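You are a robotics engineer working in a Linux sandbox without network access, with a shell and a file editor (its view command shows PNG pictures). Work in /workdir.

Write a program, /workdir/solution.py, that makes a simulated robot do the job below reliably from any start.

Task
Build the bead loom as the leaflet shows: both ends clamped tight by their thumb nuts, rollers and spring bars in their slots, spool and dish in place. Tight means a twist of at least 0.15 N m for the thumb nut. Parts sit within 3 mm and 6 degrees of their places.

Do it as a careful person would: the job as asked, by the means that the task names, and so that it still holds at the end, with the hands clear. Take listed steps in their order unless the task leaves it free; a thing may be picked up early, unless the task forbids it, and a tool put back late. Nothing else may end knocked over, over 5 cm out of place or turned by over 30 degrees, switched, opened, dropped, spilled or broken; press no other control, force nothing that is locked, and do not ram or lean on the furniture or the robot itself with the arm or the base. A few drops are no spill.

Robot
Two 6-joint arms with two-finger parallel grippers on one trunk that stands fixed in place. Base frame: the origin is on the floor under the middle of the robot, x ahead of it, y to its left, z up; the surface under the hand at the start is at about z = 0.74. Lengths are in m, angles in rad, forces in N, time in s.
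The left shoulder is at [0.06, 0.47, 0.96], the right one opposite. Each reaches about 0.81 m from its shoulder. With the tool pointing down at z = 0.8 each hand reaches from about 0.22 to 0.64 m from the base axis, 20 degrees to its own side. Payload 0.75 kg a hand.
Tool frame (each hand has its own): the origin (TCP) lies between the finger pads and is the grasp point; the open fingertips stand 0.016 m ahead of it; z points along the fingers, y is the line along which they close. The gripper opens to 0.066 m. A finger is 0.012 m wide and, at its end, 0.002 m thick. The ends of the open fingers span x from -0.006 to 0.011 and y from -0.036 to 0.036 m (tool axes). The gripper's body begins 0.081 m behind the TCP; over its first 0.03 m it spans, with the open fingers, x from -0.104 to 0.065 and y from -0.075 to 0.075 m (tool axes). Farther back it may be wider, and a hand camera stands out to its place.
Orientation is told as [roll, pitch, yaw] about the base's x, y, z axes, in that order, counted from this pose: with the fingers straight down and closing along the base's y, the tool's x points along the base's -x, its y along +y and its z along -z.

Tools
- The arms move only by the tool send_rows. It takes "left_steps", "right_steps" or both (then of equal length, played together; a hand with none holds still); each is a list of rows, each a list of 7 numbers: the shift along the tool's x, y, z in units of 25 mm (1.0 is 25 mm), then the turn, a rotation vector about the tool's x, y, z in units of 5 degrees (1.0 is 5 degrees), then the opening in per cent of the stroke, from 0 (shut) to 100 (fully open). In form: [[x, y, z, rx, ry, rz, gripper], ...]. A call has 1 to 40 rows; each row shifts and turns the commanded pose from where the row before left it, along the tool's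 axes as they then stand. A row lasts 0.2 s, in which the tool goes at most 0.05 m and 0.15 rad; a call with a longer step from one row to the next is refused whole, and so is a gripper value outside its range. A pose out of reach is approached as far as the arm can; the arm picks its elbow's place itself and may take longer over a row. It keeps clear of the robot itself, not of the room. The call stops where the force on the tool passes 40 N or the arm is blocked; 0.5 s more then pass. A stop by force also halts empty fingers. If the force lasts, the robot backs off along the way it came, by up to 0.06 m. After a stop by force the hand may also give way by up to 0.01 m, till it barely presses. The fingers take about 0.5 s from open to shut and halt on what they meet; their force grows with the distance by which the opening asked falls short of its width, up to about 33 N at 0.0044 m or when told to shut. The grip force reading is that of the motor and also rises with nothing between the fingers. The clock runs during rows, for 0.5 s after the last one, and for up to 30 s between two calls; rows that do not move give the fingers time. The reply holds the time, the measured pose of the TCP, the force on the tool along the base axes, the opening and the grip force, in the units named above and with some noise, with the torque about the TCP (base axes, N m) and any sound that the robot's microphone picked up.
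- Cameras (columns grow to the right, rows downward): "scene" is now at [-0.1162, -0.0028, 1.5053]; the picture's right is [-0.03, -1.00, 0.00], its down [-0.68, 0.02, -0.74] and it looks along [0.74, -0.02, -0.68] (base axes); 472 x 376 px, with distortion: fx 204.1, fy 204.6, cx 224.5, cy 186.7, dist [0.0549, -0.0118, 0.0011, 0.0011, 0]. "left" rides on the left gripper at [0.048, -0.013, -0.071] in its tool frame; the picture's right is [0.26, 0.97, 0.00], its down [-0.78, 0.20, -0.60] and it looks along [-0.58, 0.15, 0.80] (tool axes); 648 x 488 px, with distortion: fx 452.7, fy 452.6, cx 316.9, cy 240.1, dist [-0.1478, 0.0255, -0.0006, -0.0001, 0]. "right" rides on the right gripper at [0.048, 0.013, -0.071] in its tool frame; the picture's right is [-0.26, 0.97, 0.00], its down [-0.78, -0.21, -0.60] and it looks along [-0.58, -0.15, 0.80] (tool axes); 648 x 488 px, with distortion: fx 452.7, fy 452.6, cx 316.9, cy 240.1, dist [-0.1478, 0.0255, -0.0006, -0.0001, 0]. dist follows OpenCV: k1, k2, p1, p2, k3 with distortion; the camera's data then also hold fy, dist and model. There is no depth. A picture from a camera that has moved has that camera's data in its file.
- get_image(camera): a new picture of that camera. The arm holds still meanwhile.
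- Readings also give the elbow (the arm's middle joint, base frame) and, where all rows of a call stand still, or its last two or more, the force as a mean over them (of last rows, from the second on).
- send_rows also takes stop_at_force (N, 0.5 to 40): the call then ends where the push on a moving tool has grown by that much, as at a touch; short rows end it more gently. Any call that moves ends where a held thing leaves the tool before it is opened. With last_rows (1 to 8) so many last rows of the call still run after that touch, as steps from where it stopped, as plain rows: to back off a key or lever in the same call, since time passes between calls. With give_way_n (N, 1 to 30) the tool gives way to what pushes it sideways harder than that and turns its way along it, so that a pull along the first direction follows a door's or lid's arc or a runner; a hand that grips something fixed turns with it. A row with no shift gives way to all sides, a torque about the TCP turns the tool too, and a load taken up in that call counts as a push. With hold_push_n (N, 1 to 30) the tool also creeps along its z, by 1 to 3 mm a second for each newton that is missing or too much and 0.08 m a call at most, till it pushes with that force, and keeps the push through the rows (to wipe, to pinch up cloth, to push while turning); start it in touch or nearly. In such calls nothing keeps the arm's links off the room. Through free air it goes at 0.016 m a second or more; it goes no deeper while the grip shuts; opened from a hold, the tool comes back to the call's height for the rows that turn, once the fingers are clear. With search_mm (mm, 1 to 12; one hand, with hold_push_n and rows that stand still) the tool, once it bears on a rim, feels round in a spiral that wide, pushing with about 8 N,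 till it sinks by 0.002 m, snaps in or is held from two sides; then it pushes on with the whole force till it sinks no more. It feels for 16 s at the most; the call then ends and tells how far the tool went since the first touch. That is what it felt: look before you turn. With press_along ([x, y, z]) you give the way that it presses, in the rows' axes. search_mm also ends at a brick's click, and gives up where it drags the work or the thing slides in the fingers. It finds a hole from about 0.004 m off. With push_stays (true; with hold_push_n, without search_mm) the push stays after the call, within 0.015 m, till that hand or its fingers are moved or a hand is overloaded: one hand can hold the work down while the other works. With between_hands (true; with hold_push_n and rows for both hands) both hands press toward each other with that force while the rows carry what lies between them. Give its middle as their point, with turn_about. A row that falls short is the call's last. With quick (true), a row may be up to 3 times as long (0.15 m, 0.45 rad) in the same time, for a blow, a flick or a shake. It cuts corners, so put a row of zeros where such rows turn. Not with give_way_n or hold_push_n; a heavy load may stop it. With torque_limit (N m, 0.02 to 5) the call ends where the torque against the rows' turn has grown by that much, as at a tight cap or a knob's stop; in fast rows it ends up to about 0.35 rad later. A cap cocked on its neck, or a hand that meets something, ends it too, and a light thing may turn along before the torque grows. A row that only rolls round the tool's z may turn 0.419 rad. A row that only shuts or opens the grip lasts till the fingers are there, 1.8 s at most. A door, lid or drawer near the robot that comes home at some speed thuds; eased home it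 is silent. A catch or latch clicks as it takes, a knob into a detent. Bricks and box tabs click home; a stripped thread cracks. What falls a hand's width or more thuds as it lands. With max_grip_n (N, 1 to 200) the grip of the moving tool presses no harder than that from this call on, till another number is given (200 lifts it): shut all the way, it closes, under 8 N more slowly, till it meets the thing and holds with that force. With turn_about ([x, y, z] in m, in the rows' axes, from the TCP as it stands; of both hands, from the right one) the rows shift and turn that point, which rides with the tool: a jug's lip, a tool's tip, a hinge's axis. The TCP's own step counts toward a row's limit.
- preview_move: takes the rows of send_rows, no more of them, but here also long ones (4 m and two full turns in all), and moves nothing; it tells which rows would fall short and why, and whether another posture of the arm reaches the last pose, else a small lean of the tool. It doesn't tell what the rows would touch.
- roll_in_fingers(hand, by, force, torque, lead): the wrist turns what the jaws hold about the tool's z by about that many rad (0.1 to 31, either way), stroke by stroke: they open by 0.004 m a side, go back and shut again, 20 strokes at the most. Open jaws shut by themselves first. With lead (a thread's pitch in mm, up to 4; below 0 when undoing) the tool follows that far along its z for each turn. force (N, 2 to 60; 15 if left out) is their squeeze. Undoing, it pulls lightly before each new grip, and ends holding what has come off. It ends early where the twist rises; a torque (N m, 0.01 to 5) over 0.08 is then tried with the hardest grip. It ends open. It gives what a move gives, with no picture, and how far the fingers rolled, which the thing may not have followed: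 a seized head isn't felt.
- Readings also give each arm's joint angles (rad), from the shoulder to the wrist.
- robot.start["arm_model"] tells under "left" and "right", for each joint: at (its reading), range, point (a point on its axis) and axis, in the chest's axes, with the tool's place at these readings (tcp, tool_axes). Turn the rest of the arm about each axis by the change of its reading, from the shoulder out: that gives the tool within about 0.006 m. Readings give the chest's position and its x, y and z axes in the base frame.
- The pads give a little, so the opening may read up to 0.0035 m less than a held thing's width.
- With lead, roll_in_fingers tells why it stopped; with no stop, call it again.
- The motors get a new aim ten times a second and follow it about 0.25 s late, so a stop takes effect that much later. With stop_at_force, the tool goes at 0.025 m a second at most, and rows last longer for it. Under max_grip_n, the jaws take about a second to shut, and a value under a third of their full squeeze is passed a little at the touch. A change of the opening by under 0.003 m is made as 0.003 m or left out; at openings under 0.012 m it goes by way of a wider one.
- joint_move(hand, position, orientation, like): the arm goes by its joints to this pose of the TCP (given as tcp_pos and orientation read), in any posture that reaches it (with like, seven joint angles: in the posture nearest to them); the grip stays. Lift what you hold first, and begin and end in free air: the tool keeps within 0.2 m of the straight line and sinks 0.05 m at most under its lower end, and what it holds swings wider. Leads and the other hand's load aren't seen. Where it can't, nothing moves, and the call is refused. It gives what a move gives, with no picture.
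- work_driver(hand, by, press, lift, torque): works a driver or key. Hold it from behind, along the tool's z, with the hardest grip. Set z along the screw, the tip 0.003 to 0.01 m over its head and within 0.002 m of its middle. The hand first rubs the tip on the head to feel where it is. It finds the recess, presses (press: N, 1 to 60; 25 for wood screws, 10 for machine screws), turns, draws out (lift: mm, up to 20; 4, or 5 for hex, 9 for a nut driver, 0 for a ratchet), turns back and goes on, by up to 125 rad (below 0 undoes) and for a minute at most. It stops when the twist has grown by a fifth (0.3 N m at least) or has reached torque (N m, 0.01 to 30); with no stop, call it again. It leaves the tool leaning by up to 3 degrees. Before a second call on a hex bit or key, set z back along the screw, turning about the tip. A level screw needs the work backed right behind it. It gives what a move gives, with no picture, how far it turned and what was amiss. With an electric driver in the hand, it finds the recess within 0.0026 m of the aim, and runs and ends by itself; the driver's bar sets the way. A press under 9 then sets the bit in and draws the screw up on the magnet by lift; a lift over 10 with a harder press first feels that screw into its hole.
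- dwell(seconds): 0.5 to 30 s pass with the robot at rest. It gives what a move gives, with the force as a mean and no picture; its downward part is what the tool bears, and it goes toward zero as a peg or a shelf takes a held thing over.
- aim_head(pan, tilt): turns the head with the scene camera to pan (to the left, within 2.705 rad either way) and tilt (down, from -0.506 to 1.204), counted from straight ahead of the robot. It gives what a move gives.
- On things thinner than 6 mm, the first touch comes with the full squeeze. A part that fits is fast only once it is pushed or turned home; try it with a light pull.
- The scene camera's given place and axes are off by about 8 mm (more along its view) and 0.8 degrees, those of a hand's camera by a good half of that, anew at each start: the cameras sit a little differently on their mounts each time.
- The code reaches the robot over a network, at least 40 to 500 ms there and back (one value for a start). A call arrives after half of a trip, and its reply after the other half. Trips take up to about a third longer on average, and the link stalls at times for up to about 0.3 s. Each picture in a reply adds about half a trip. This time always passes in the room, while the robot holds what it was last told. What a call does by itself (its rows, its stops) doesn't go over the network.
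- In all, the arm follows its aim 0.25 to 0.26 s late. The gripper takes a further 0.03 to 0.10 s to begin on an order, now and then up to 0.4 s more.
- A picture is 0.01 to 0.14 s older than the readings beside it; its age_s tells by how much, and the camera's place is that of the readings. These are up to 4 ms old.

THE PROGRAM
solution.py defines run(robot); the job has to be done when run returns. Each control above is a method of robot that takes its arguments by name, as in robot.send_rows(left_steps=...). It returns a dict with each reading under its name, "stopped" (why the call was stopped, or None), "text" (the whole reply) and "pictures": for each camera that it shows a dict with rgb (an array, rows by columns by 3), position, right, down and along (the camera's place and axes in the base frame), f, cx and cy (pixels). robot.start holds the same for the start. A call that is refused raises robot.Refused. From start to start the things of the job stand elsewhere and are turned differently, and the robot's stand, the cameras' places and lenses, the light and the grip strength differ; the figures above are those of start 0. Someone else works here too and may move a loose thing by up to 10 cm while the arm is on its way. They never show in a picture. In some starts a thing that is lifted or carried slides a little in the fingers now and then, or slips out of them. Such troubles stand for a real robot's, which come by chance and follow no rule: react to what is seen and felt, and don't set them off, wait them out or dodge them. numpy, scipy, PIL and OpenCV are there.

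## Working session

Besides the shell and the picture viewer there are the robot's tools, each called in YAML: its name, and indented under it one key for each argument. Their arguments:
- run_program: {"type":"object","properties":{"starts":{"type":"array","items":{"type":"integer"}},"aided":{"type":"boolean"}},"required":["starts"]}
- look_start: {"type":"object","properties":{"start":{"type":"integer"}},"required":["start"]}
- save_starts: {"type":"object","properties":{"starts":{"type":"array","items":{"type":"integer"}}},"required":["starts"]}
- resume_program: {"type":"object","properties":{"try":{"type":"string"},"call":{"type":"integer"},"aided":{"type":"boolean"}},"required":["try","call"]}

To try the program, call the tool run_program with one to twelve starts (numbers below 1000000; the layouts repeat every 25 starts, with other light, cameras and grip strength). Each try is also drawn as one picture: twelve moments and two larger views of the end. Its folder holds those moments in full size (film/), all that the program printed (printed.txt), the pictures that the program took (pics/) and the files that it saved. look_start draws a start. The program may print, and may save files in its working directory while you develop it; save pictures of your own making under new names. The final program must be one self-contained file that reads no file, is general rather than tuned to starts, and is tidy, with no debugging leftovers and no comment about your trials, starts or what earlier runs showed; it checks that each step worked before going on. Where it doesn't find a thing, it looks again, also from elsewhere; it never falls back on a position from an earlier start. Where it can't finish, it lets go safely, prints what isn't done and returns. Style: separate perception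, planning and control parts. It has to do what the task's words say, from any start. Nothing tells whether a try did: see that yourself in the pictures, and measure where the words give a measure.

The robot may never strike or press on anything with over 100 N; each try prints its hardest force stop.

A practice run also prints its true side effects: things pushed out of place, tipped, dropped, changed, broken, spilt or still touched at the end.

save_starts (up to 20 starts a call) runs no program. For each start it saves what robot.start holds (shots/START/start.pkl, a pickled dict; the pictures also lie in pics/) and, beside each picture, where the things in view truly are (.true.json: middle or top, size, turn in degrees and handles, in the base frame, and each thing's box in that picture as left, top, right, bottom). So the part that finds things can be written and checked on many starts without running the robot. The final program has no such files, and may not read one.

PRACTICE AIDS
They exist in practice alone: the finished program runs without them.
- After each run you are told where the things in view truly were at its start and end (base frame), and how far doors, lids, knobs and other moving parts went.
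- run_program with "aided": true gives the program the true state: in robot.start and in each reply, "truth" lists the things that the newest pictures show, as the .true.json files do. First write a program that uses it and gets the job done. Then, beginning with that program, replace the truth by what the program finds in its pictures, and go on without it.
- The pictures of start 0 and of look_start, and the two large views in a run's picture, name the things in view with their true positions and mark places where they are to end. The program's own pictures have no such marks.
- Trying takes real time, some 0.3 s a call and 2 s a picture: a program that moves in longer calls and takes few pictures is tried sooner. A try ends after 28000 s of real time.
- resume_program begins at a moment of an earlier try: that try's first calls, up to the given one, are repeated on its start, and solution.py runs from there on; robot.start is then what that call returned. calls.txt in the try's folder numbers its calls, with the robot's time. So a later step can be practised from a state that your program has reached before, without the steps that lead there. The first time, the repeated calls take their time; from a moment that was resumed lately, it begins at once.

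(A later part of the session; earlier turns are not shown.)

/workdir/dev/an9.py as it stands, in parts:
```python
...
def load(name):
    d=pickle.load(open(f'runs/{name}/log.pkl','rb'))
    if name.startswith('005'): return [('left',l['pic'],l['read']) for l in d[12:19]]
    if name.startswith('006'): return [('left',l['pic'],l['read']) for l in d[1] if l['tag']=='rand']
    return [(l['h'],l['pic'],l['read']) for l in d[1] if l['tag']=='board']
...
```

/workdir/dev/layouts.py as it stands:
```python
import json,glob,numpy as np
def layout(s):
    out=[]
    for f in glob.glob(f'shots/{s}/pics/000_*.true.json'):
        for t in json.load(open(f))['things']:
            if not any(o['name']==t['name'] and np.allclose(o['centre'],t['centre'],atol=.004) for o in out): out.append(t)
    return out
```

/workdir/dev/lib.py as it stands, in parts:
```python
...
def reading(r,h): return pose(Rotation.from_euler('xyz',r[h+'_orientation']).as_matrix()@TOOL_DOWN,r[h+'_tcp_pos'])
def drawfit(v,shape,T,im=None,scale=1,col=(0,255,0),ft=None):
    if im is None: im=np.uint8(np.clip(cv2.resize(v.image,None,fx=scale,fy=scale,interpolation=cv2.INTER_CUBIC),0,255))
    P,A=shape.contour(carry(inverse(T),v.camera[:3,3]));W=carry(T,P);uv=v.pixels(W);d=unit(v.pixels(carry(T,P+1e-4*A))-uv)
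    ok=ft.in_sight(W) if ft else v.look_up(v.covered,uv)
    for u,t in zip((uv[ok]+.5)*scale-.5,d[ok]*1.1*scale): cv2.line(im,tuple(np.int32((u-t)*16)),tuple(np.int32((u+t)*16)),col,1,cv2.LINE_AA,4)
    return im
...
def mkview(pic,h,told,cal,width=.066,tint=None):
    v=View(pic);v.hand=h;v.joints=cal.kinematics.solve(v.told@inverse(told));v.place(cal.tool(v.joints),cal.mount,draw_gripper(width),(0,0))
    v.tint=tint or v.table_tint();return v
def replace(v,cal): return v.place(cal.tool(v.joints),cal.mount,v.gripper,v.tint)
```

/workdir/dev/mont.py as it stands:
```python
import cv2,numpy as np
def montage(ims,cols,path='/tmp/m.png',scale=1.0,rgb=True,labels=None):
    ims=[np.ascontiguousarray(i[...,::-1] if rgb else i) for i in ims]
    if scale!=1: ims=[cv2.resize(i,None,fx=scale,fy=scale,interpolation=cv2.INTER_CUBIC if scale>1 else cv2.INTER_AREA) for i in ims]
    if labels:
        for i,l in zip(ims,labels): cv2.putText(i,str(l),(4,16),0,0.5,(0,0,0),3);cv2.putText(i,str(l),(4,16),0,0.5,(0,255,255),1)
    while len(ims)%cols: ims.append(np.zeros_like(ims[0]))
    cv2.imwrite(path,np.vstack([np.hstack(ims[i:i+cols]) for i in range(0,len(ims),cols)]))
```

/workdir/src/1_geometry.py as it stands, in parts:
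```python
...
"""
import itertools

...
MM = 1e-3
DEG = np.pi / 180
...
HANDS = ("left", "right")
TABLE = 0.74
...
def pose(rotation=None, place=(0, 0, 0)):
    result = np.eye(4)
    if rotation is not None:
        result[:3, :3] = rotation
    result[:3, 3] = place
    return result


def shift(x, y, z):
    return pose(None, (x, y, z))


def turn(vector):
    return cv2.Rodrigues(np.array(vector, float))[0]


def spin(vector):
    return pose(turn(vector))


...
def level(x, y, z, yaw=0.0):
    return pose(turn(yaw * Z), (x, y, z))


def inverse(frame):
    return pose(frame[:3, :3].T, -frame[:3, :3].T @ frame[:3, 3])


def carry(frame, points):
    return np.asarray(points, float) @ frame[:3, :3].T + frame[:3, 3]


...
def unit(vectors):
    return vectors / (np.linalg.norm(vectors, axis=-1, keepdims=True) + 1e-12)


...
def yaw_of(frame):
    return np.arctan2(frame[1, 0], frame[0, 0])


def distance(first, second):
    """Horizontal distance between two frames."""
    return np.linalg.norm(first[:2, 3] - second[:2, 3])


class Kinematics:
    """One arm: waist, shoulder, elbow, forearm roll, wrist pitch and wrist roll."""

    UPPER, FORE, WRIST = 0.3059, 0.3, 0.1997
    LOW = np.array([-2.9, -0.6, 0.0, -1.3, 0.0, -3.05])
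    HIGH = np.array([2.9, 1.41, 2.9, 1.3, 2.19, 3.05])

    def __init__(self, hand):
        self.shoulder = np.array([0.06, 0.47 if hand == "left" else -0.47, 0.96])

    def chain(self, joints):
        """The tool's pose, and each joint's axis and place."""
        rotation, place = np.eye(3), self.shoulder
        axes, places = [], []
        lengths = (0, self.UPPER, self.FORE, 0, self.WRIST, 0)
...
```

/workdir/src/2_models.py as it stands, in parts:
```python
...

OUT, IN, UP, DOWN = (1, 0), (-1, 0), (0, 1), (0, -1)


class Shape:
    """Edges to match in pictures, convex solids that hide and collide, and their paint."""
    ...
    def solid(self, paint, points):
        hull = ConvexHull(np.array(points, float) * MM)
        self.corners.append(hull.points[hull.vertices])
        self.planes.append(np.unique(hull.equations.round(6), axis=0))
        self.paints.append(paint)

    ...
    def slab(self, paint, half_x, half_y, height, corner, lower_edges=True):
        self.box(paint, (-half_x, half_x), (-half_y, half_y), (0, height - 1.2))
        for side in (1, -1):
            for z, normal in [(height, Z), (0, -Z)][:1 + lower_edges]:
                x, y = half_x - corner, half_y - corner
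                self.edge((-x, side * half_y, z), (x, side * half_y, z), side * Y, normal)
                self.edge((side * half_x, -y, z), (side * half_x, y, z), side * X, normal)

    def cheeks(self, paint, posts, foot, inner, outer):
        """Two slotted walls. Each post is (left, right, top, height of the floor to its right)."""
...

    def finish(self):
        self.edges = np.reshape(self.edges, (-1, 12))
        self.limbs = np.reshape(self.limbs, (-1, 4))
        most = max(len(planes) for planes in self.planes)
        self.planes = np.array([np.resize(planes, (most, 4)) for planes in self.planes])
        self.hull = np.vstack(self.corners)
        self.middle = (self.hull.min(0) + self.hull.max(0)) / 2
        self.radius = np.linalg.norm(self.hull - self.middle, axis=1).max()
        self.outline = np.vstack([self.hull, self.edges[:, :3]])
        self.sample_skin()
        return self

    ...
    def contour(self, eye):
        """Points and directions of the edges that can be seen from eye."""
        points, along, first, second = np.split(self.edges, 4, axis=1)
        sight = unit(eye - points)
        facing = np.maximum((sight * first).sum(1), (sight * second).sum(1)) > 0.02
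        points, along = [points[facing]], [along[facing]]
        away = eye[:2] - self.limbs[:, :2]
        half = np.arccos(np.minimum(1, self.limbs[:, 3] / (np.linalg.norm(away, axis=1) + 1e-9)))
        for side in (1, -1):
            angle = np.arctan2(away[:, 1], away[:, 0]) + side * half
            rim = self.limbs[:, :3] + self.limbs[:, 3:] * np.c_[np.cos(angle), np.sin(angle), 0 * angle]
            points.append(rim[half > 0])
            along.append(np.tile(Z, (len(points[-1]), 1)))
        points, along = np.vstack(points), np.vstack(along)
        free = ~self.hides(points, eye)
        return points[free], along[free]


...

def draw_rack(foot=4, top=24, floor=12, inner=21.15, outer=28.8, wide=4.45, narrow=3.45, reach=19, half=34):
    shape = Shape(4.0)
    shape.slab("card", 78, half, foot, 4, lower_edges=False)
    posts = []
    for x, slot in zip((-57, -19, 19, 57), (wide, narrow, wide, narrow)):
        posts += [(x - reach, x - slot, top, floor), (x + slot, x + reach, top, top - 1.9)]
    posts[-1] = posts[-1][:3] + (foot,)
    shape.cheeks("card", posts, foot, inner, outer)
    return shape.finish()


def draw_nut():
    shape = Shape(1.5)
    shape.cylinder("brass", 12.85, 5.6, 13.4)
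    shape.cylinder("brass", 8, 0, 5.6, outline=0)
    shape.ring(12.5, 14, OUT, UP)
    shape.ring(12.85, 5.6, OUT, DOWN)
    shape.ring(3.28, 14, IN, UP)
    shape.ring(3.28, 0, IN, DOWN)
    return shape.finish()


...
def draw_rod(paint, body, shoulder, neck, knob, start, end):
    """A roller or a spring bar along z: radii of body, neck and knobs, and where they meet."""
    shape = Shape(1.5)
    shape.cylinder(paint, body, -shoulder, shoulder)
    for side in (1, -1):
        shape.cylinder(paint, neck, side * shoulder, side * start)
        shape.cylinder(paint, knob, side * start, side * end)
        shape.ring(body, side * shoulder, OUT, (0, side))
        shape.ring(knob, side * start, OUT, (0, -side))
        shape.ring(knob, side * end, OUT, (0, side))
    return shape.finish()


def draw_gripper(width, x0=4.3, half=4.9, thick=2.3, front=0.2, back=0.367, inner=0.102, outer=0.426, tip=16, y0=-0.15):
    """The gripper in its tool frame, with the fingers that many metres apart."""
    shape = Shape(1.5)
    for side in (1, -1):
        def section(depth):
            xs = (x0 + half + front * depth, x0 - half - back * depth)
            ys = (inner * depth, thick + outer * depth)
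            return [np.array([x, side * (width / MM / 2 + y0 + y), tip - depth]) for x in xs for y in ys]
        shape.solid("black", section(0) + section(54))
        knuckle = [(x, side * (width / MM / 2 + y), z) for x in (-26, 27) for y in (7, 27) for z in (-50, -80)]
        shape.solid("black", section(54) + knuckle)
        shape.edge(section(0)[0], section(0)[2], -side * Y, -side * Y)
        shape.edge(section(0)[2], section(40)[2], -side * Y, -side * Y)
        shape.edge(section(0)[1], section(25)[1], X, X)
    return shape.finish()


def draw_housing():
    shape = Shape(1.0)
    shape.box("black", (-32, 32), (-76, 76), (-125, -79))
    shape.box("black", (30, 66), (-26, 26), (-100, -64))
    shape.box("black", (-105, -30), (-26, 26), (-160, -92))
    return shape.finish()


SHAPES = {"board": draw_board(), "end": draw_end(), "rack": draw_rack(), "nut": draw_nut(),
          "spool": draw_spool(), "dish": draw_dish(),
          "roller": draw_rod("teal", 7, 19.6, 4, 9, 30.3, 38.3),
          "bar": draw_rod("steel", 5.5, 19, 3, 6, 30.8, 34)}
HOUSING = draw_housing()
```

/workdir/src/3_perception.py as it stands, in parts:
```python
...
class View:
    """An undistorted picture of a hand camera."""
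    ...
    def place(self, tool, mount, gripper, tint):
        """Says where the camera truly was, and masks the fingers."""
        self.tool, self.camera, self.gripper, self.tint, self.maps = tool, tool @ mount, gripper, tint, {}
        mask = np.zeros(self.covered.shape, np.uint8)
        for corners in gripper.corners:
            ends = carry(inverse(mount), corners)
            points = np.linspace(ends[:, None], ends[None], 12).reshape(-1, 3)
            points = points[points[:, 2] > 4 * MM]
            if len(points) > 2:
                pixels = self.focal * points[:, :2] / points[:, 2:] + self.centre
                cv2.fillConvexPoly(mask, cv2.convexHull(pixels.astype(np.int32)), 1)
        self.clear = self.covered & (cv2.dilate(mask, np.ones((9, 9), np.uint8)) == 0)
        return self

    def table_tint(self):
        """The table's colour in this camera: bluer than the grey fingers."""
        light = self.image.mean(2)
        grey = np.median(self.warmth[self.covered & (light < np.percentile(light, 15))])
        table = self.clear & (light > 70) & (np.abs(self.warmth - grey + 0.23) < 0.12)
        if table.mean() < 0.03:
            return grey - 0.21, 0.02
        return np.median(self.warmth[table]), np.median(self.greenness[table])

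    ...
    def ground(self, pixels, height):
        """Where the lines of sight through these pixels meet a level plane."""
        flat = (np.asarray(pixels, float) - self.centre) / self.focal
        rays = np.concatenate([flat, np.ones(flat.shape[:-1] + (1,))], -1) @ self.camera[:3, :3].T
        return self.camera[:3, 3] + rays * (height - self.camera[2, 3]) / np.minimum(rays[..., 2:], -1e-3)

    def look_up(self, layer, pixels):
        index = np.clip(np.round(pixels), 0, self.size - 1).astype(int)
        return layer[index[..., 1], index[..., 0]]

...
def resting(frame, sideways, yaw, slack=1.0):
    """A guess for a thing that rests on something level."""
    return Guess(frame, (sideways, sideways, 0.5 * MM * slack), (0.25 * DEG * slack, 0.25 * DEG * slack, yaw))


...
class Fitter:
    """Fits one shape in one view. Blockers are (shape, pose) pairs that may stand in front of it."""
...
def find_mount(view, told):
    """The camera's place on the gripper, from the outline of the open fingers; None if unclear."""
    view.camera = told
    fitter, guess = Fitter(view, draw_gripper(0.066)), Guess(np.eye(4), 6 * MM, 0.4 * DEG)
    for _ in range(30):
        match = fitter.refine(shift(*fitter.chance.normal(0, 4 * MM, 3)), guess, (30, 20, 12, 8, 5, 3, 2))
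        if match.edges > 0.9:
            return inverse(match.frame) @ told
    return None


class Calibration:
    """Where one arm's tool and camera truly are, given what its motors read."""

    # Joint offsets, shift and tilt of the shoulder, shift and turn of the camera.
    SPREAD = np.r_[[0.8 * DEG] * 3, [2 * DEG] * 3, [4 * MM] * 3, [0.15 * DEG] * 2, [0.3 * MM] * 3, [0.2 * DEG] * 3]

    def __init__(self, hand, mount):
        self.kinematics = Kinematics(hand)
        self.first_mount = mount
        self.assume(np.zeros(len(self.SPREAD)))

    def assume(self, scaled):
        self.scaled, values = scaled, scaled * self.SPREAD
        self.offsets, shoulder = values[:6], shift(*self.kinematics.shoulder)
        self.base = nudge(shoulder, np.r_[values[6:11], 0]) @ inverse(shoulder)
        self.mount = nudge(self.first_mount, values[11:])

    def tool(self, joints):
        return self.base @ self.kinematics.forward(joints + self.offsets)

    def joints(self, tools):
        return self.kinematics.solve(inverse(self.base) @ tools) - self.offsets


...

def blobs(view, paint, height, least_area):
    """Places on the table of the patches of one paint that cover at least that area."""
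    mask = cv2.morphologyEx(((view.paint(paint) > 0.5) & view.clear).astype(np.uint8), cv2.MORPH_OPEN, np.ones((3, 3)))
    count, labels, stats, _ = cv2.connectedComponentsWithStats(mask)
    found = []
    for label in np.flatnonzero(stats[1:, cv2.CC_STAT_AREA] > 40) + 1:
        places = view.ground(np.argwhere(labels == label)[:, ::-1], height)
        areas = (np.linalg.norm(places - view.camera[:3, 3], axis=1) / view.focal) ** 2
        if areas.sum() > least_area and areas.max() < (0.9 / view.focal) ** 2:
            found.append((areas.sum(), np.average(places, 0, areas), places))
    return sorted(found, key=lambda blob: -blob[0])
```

View /tmp/m.png

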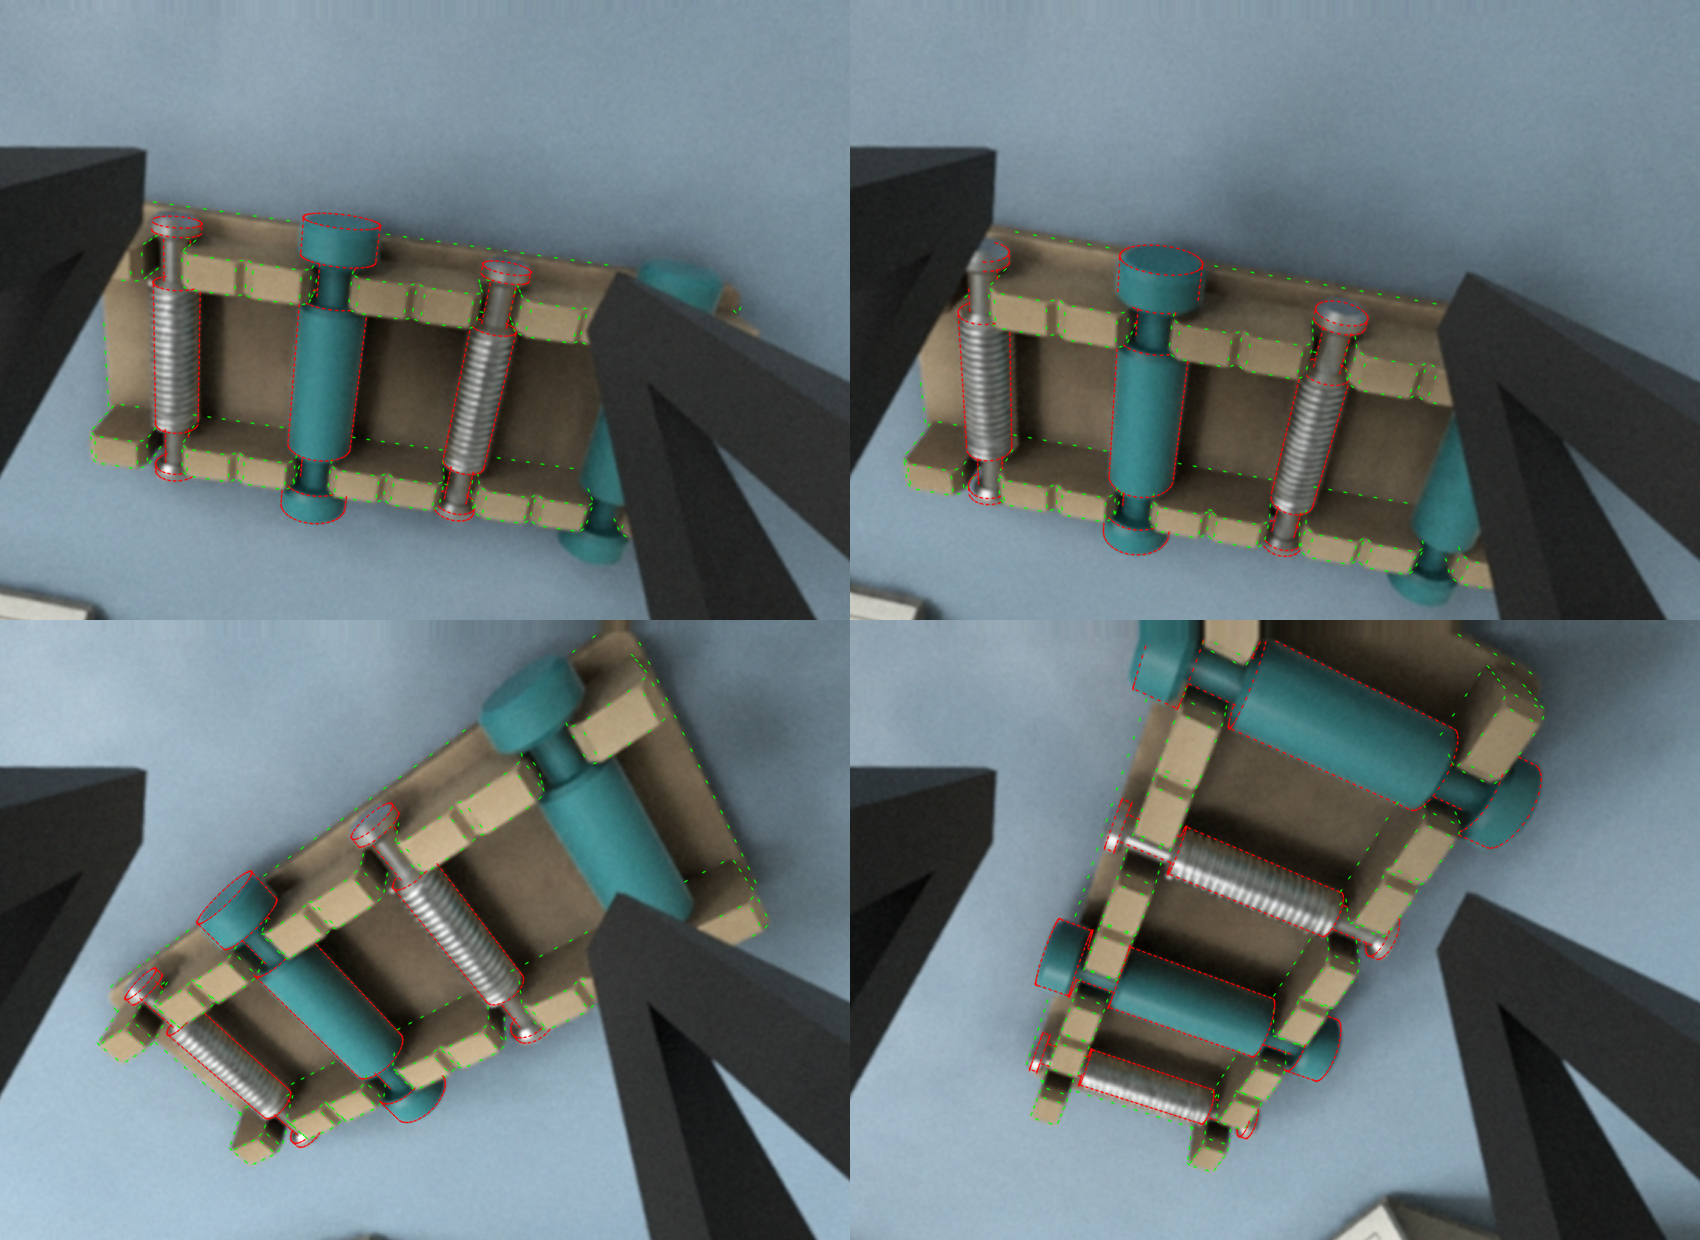

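```bash
cd /workdir; python3 - <<'E'
p='src/2_models.py';s=open(p).read()
s=s.replace('''    def finish(self):
        self.edges = np.reshape(self.edges, (-1, 12))
        self.limbs = np.reshape(self.limbs, (-1, 4))
        most = max(len(planes) for planes in self.planes)
        self.planes = np.array([np.resize(planes, (most, 4)) for planes in self.planes])
''','''    def finish(self, rotation=np.eye(3)):
        """Closes the drawing and turns it as a whole."""
        self.axis = rotation @ Z
        self.edges = (np.reshape(self.edges, (-1, 4, 3)) @ rotation.T).reshape(-1, 12)
        self.limbs = np.reshape(self.limbs, (-1, 4)) @ pose(rotation).T
        self.corners = [corners @ rotation.T for corners in self.corners]
        most = max(len(planes) for planes in self.planes)
        self.planes = np.array([np.resize(planes, (most, 4)) for planes in self.planes]) @ pose(rotation).T
''')
a=s.index('        away = eye[:2]');b=s.index('        points, along = np.vstack(points)')
s=s[:a]+'''        centres, radii = self.limbs[:, :3], self.limbs[:, 3:]
        across = np.cross(self.axis, eye - centres)
        cosine = radii / (np.linalg.norm(across, axis=1, keepdims=True) + 1e-9)
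        across, sine = unit(across), np.sqrt(np.maximum(0, 1 - cosine ** 2))
        for side in (1, -1):
            rim = centres + radii * (cosine * np.cross(across, self.axis) + side * sine * across)
            points.append(rim[cosine[:, 0] < 1])
            along.append(np.tile(self.axis, (len(points[-1]), 1)))
'''+s[b:]
a=s.index('def draw_rack');b=s.index('def draw_nut')
s=s[:a]+'''def draw_rack():
    shape = Shape(4.0)
    shape.slab("card", 78, 34, 6, 4, lower_edges=False)
    posts = []
    for x in RACK_SLOTS:
        posts += [(x - 19, x - 4.5, 24, 12), (x + 4.5, x + 19, 24, 22.1 if x < RACK_SLOTS[-1] else 6)]
    shape.cheeks("card", posts, 6, 21.05, 28.85)
    return shape.finish()


'''+s[b:]
s=s.replace('(0, 1), (0, -1)\n','(0, 1), (0, -1)\nRACK_SLOTS = (-57, -19, 19, 57)\n')
s=s.replace('A roller or a spring bar along z','A roller or a spring bar along x').replace('''        shape.ring(knob, side * end, OUT, (0, side))
    return shape.finish()''','''        shape.ring(knob, side * end, OUT, (0, side))
    return shape.finish(turn(np.pi / 2 * Y))''')
a=s.index('def draw_gripper');b=s.index('        shape.solid("black", section(0)')
s=s[:a]+'''def finger_section(side, opening, depth):
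    """The four corners of a finger at that depth behind its tip."""
    xs = (8.7 + 0.204 * depth, -1.1 - 0.363 * depth)
    ys = (0.102 * depth - 0.15, 2.15 + 0.426 * depth)
    return [np.array([x, side * (opening / 2 + y), 16 - depth]) for x in xs for y in ys]


@functools.lru_cache(None)
def draw_fingers(opening):
    """The fingers in the tool's frame."""
    shape = Shape(1.5)
    for side in (1, -1):
        section = functools.partial(finger_section, side, opening)
'''+s[b:]
s=s.replace('side * (width / MM / 2 + y), z)','side * (opening / 2 + y), z)')
s=s.replace('draw_rod("teal", 7, 19.6, 4, 9, 30.3, 38.3)','draw_rod("teal", 8, 19.6, 4, 8.8, 30, 38.2)').replace('draw_rod("steel", 5.5, 19, 3, 6, 30.8, 34)','draw_rod("steel", 5.4, 19.1, 3, 5.6, 31.3, 33.9)')
s=s.replace('def draw_housing():','''def fingers(width):
    return draw_fingers(round(width / MM))


def draw_housing():''')
s+='''RODS = ("roller", "bar")
PARTS = {"end": 2, "nut": 2, "roller": 2, "bar": 2, "dish": 1, "spool": 1}
FULL_OPENING = 0.066


class Thing:
    """Something on the table; seat is set once it sits in its place on the loom."""

    def __init__(self, kind, frame):
        self.kind, self.shape, self.frame = kind, SHAPES[kind], frame
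        self.seat = None

    @property
    def middle(self):
        return carry(self.frame, self.shape.middle)


class Seat:
    """A part's place on the thing that takes it; entry is how far above it the two first meet."""

    def __init__(self, kind, host, frame, entry):
        self.kind, self.host, self.local, self.entry = kind, host, frame, entry

    @property
    def frame(self):
        return self.host.frame @ self.local


def seats_on(host):
    """The places that a board or an end offers."""
    if host.kind == "end":
        return [Seat("roller", host, level(42.15 * MM, 0, 29.5 * MM, np.pi / 2), 13 * MM),
                Seat("bar", host, level(10.1 * MM, 0, 55.65 * MM, np.pi / 2), 10 * MM)]
    seats = [Seat("dish", host, shift(0, -26 * MM, 14.5 * MM), 5.5 * MM),
             Seat("spool", host, shift(0, 36 * MM, 20 * MM), 26.2 * MM)]
    for yaw in (0, np.pi):
        seats += [Seat("end", host, spin(yaw * Z) @ shift(102 * MM, 0, 20 * MM), 22.2 * MM),
                  Seat("nut", host, spin(yaw * Z) @ shift(64 * MM, 0, 29.5 * MM), 12.7 * MM)]
    return seats
'''
open(p,'w').write(s)
p='src/1_geometry.py';s=open(p).read()
s=s.replace('import itertools','import functools\nimport itertools')
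s=s.replace('''    LOW = np.array([-2.9, -0.6, 0.0, -1.3, 0.0, -3.05])
    HIGH = np.array([2.9, 1.41, 2.9, 1.3, 2.19, 3.05])
''','')
open(p,'w').write(s)
p='src/3_perception.py';s=open(p).read()
s=s.replace('draw_gripper(0.066)','fingers(FULL_OPENING)').replace('[0.8 * DEG] * 3, [2 * DEG] * 3','[1.1 * DEG] * 3, [3 * DEG] * 3')
a=s.index('        mask = np.zeros(self.covered.shape');b=s.index('    def table_tint')
s=s[:a]+'''        self.clear = self.covered & ~self.silhouette(gripper, tool, 4)
        return self

    def silhouette(self, shape, frame, grown):
        mask = np.zeros(self.covered.shape, np.uint8)
        for corners in shape.corners:
            points = carry(inverse(self.camera) @ frame, corners)
            if points[:, 2].min() < 4 * MM:
                points = np.linspace(points[:, None], points[None], 12).reshape(-1, 3)
                points = points[points[:, 2] > 4 * MM]
            if len(points) > 2:
                pixels = self.focal * points[:, :2] / points[:, 2:] + self.centre
                cv2.fillConvexPoly(mask, cv2.convexHull(pixels.astype(np.int32)), 1)
        return cv2.dilate(mask, np.ones((2 * grown + 1,) * 2, np.uint8)) > 0

'''+s[b:]
s=s[:s.index('def blobs')]
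s+='''def blobs(view, mask, height, least_area):
    """The middles, on a level plane, of the patches of a mask that cover at least that area."""
    mask = cv2.morphologyEx(mask.astype(np.uint8), cv2.MORPH_OPEN, np.ones((3, 3), np.uint8))
    _, labels, stats, _ = cv2.connectedComponentsWithStats(mask)
    found = []
    for label in np.flatnonzero(stats[1:, cv2.CC_STAT_AREA] > 40) + 1:
        places = view.ground(np.argwhere(labels == label)[:, ::-1], height)
        ranges = np.linalg.norm(places - view.camera[:3, 3], axis=1)
        near = (ranges < 0.6) & (np.abs(places[:, 1]) < 0.62) & (places[:, 0] > 0.12)
        places, areas = places[near], (ranges[near] / view.focal) ** 2
        if areas.sum() > least_area:
            found.append((areas.sum(), np.average(places, 0, areas)))
    return [middle for _, middle in sorted(found, key=lambda blob: -blob[0])]


class Clutter:
    """A map of the table: where it was seen bare, and where something unknown stands on it."""

    CELL, ORIGIN, CELLS = 0.01, np.array([0.1, -0.7]), (100, 140)

    def __init__(self):
        grid = np.indices(self.CELLS).transpose(1, 2, 0) * self.CELL + self.ORIGIN
        self.points = np.dstack([grid, np.full(self.CELLS, TABLE)])
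        self.bare, self.covered = np.zeros(self.CELLS, bool), np.zeros(self.CELLS, bool)
        self.distances = 0.66 - grid[..., 0]

    def learn(self, views, things):
        for view in views:
            unexplained = view.clear.copy()
            for thing in things:
                unexplained &= ~view.silhouette(thing.shape, thing.frame, 8)
            pixels = view.pixels(self.points)
            seen = view.look_up(unexplained, pixels)
            table = view.look_up(cv2.blur(view.paint("table"), (5, 5)), pixels)
            self.bare |= seen & (table > 0.5)
            self.covered |= seen & (table < 0.1)
        unknown = cv2.morphologyEx((self.covered & ~self.bare).astype(np.uint8), cv2.MORPH_OPEN, np.ones((3, 3), np.uint8))
        unknown[self.points[..., 0] < 0.3] = 0
        outside, inside = (cv2.distanceTransform(mask, cv2.DIST_L2, 5) for mask in (1 - unknown, unknown))
        self.distances = np.minimum(outside - inside - 0.5, 30) * self.CELL

    def gap(self, points):
        """The distance from unknown things, which are taken to lean away like the leaflet."""
        index = np.clip(np.round((points[..., :2] - self.ORIGIN) / self.CELL), 0, np.subtract(self.CELLS, 1))
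        return self.distances[index[..., 0].astype(int), index[..., 1].astype(int)] + 0.3 * (points[..., 2] - TABLE)


# The paint that shows each kind up, how high it lies, and the least area worth a fit.
SIGNS = {"board": ("walnut", 0.02, 8e-3), "rack": ("teal", 0.016, 1.5e-4), "end": ("beech", 0.02, 1.5e-3),
         "nut": ("brass", 0.01, 1.5e-4), "spool": ("yarn", 0.017, 1e-4), "dish": ("china", 0.014, 5e-4),
         "roller": ("teal", 0.009, 2e-4), "bar": ("steel", 0.006, 1e-4)}
# The least merit of a fit that counts.
GOOD = {"board": 0.6, "rack": 0.42, "end": 0.5, "nut": 0.5, "spool": 0.5, "dish": 0.5, "roller": 0.45, "bar": 0.45}
# The ways in which each kind can lie on the table.
RESTS = {"roller": [shift(0, 0, 9 * MM)], "bar": [shift(0, 0, 5.8 * MM)]}


class World:
    """What is known of the things, and how pictures update it."""

    def __init__(self):
        self.things, self.seats, self.clutter = [], [], Clutter()

    def all(self, kind):
        return [thing for thing in self.things if thing.kind == kind]

    @property
    def board(self):
        return self.all("board")[0]

    def add(self, kind, frame):
        thing = Thing(kind, frame)
        self.things.append(thing)
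        if kind in ("board", "end"):
            self.seats += seats_on(thing)
        return thing

    def riders(self, host):
        """The things that sit on this one, directly or not."""
        direct = [thing for thing in self.things if thing.seat and thing.seat.host is host]
        return direct + [rider for thing in direct for rider in self.riders(thing)]

    def move(self, thing, frame):
        change = frame @ inverse(thing.frame)
        for moved in [thing] + self.riders(thing):
            moved.frame = change @ moved.frame

    def missing(self, kind):
        return PARTS.get(kind, 1) - len(self.all(kind))

    def fitter(self, view, kind, thing=None, held=False):
        others = [(other.shape, other.frame) for other in self.things if other is not thing]
        return Fitter(view, SHAPES[kind], others, held)

    def track(self, view, thing, sideways=2 * MM, yaw=2 * DEG, slack=1.5):
        """Refits a resting thing near its last pose; True if it is seen there."""
        fitter = self.fitter(view, thing.kind, thing)
        match = fitter.match(resting(levelled(thing), sideways, yaw, slack), enough=GOOD[thing.kind] + 0.15)
        if match.merit < GOOD[thing.kind]:
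            return False
        self.move(thing, match.frame)
        return True

    def discover(self, view, kind, slack=2.0):
        """Looks all over a view for things of a kind that lie on the table and aren't known yet."""
        paint, height, area = SIGNS[kind]
        mask = (view.paint(paint) > 0.5) & view.clear
        for thing in self.things:
            mask &= ~view.silhouette(thing.shape, thing.frame, 5)
        shape, fitter, matches = SHAPES[kind], self.fitter(view, kind), []
        yaw = 0.01 if kind in ("nut", "spool", "dish") else np.pi
        for middle in blobs(view, mask, TABLE + height, area)[:5]:
            for rest in RESTS.get(kind, [np.eye(4)]):
                frame = level(*(middle - carry(rest, shape.middle))[:2], TABLE) @ rest
                guess = resting(frame, min(0.4 * shape.radius, 0.04), yaw, slack)
                matches.append(fitter.match(guess, tries=3 if yaw < 1 else 6, enough=0.8))
        found = []
        for match in sorted(matches, key=lambda match: -match.merit):
            apart = all(distance(match.frame, other.frame) > shape.radius for other in self.all(kind))
            if self.missing(kind) and apart and match.merit > GOOD[kind] and on_table(view, shape, match.frame):
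                found.append(self.add(kind, match.frame))
        return found

    def read_rack(self, view):
        """Finds the rods that lie in the rack's slots."""
        for rack, x in itertools.product(self.all("rack"), RACK_SLOTS):
            for kind, height in (("roller", 16), ("bar", 15)):
                frame = rack.frame @ level(x * MM, 0, height * MM, np.pi / 2)
                taken = any(distance(frame, rod.frame) < 0.015 for rod in self.things if rod.kind in RODS)
                if self.missing(kind) and not taken:
                    match = self.fitter(view, kind).match(resting(frame, 1.5 * MM, 1.5 * DEG), tries=2, enough=0.6)
                    if match.merit > GOOD[kind] and match.paint > 0.4:
                        self.add(kind, match.frame)


def levelled(thing):
    """The pose of a resting thing without the slight tilt that a fit leaves."""
    rotation = thing.frame[:3, :3]
    if thing.kind in RODS:
        return level(*thing.frame[:3, 3], yaw_of(thing.frame))
    upmost = np.abs(rotation[2]).argmax()
    error = np.cross(rotation[:, upmost] * np.sign(rotation[2, upmost]), Z)
    return pose(turn(error) @ rotation, thing.frame[:3, 3]) if np.linalg.norm(error) < 4 * DEG else thing.frame


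def on_table(view, shape, frame):
    """Whether bare table shows around a thing, as it doesn't around a drawing in the leaflet."""
    angles = np.arange(36) * 10 * DEG
    ring = carry(frame, shape.middle) * [1, 1, 0] + TABLE * Z
    pixels = view.pixels(ring + 1.2 * shape.radius * np.c_[np.cos(angles), np.sin(angles), 0 * angles])
    clear = view.look_up(view.clear, pixels)
    return clear.sum() > 5 and view.look_up(view.paint("table"), pixels[clear]).mean() > 0.2
'''
open(p,'w').write(s)
E
sed -i 's/draw_gripper(width)/fingers(width)/' dev/lib.py
cat > dev/an13.py <<'E'
from lib import *
from layouts import layout
NM={'bead loom board':'board','bead loom end':'end','roller rest':'rack','thumb nut':'nut','warp spool':'spool','bead dish':'dish','warp roller':'roller','spring bar':'bar'}
st={};ims=[];lab=[]
for s in range(25):
    d=pickle.load(open(f'shots/{s}/start.pkl','rb'));L=layout(s)
    for h in HANDS:
        v=View(d['pictures'][h]);told=inverse(reading(d,h))@v.told;M=find_mount(v,told);cal=Calibration(h,told if M is None else M);v=mkview(d['pictures'][h],h,told,cal)
        W=World();t0=time.time();ms={}
        m0=Fitter.match
        def mm(self,*a,**k): m=m0(self,*a,**k);ms[m.frame.tobytes()]=m;return m
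        Fitter.match=mm
        for k in('board','rack','end','nut','spool','dish'):
            W.discover(v,k,slack=8)
            if k=='rack': W.read_rack(v)
        Fitter.match=m0
        im=None
        for t in W.things:
            c=[np.linalg.norm(np.array(o['centre'][:2])-t.frame[:2,3]) for o in L if NM.get(o['name'])==t.kind];m=ms[t.frame.tobytes()]
            st.setdefault(t.kind,[]).append('%.2f%s'%(m.merit,'' if c and min(c)<.05 else '?%d'%s));im=drawfit(v,t.shape,t.frame,im)
        ims.append(drawfit(v,fingers(.066),v.tool,im));lab.append('%d %s %.1fs'%(s,h,time.time()-t0))
for k in st: print(k,len(st[k]),' '.join(st[k]))
montage(ims[:30],6,labels=lab[:30],scale=.5)
E
python3 dev/an13.py
```

```text
board 23 0.90 0.91 0.97 0.90 0.96 0.81 0.68 0.91 0.93 0.94 0.93 0.91 0.90 0.87 0.91 0.92 0.90 0.89 0.71 0.94 0.70 0.88 0.80
rack 23 0.75?0 0.71 0.74 0.73?3 0.69 0.73 0.70 0.72 0.71?10 0.66?11 0.72 0.71 0.71 0.74?15 0.77 0.63?17 0.72?18 0.70 0.71 0.74 0.76?22 0.75 0.50?24
bar 44 0.76 0.65 0.73 0.70 0.66 0.61 0.73 0.78 0.61 0.68 0.54 0.66 0.71 0.71 0.65 0.62 0.61 0.75 0.80 0.60 0.61 0.61 0.74 0.72 0.71 0.74 0.74 0.77 0.63 0.62 0.56 0.74 0.68 0.56 0.63 0.67 0.69 0.71 0.79 0.70 0.76 0.69 0.50?24 0.51
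roller 42 0.72 0.70 0.76 0.66 0.73 0.80 0.70 0.75 0.72 0.71 0.70 0.62 0.76 0.68 0.72 0.76 0.52 0.70 0.84 0.75 0.62 0.68 0.62 0.80 0.81 0.64 0.78 0.97 0.68 0.64 0.66 0.74 0.69 0.77 0.59 0.69 0.79 0.76 0.77 0.83 0.67 0.69
end 42 0.77 0.80 0.75 0.86 0.78 0.90 0.76 0.70 0.92 0.85 0.80 0.82 0.87 0.78 0.86 0.78 0.83 0.71 0.81 0.81 0.79 0.84 0.88 0.83 0.75 0.81 0.89 0.80 0.83 0.79 0.93 0.80 0.85 0.88 0.78 0.81 0.74 0.83 0.78 0.87 0.73 0.75
nut 43 0.82 0.79 0.83 0.80 0.86 0.84 0.99 0.79 0.76 0.90 0.87 0.94 0.83 0.92 0.87 0.79 0.75 0.71 0.76?11 0.95 0.78 0.85 0.91 0.82 0.93 0.85 0.87 0.81 1.00 0.85 0.95 0.94 0.96 0.86 0.84 0.78 0.88 0.92 0.89 0.93 0.87 0.84 0.78
spool 21 0.86 0.88 0.87 0.83 0.90 0.87 0.92 0.80 0.90 0.88 0.87 0.86 0.86 0.87 0.91 0.94 0.89 0.82 0.87 0.87 0.89
dish 22 0.86 0.91 0.92 0.94 0.80 0.85 0.89 0.91 0.93 0.85 0.94 0.92 0.94 0.87 0.80 0.96 0.93 0.88 0.82 0.94 0.93 0.95
```

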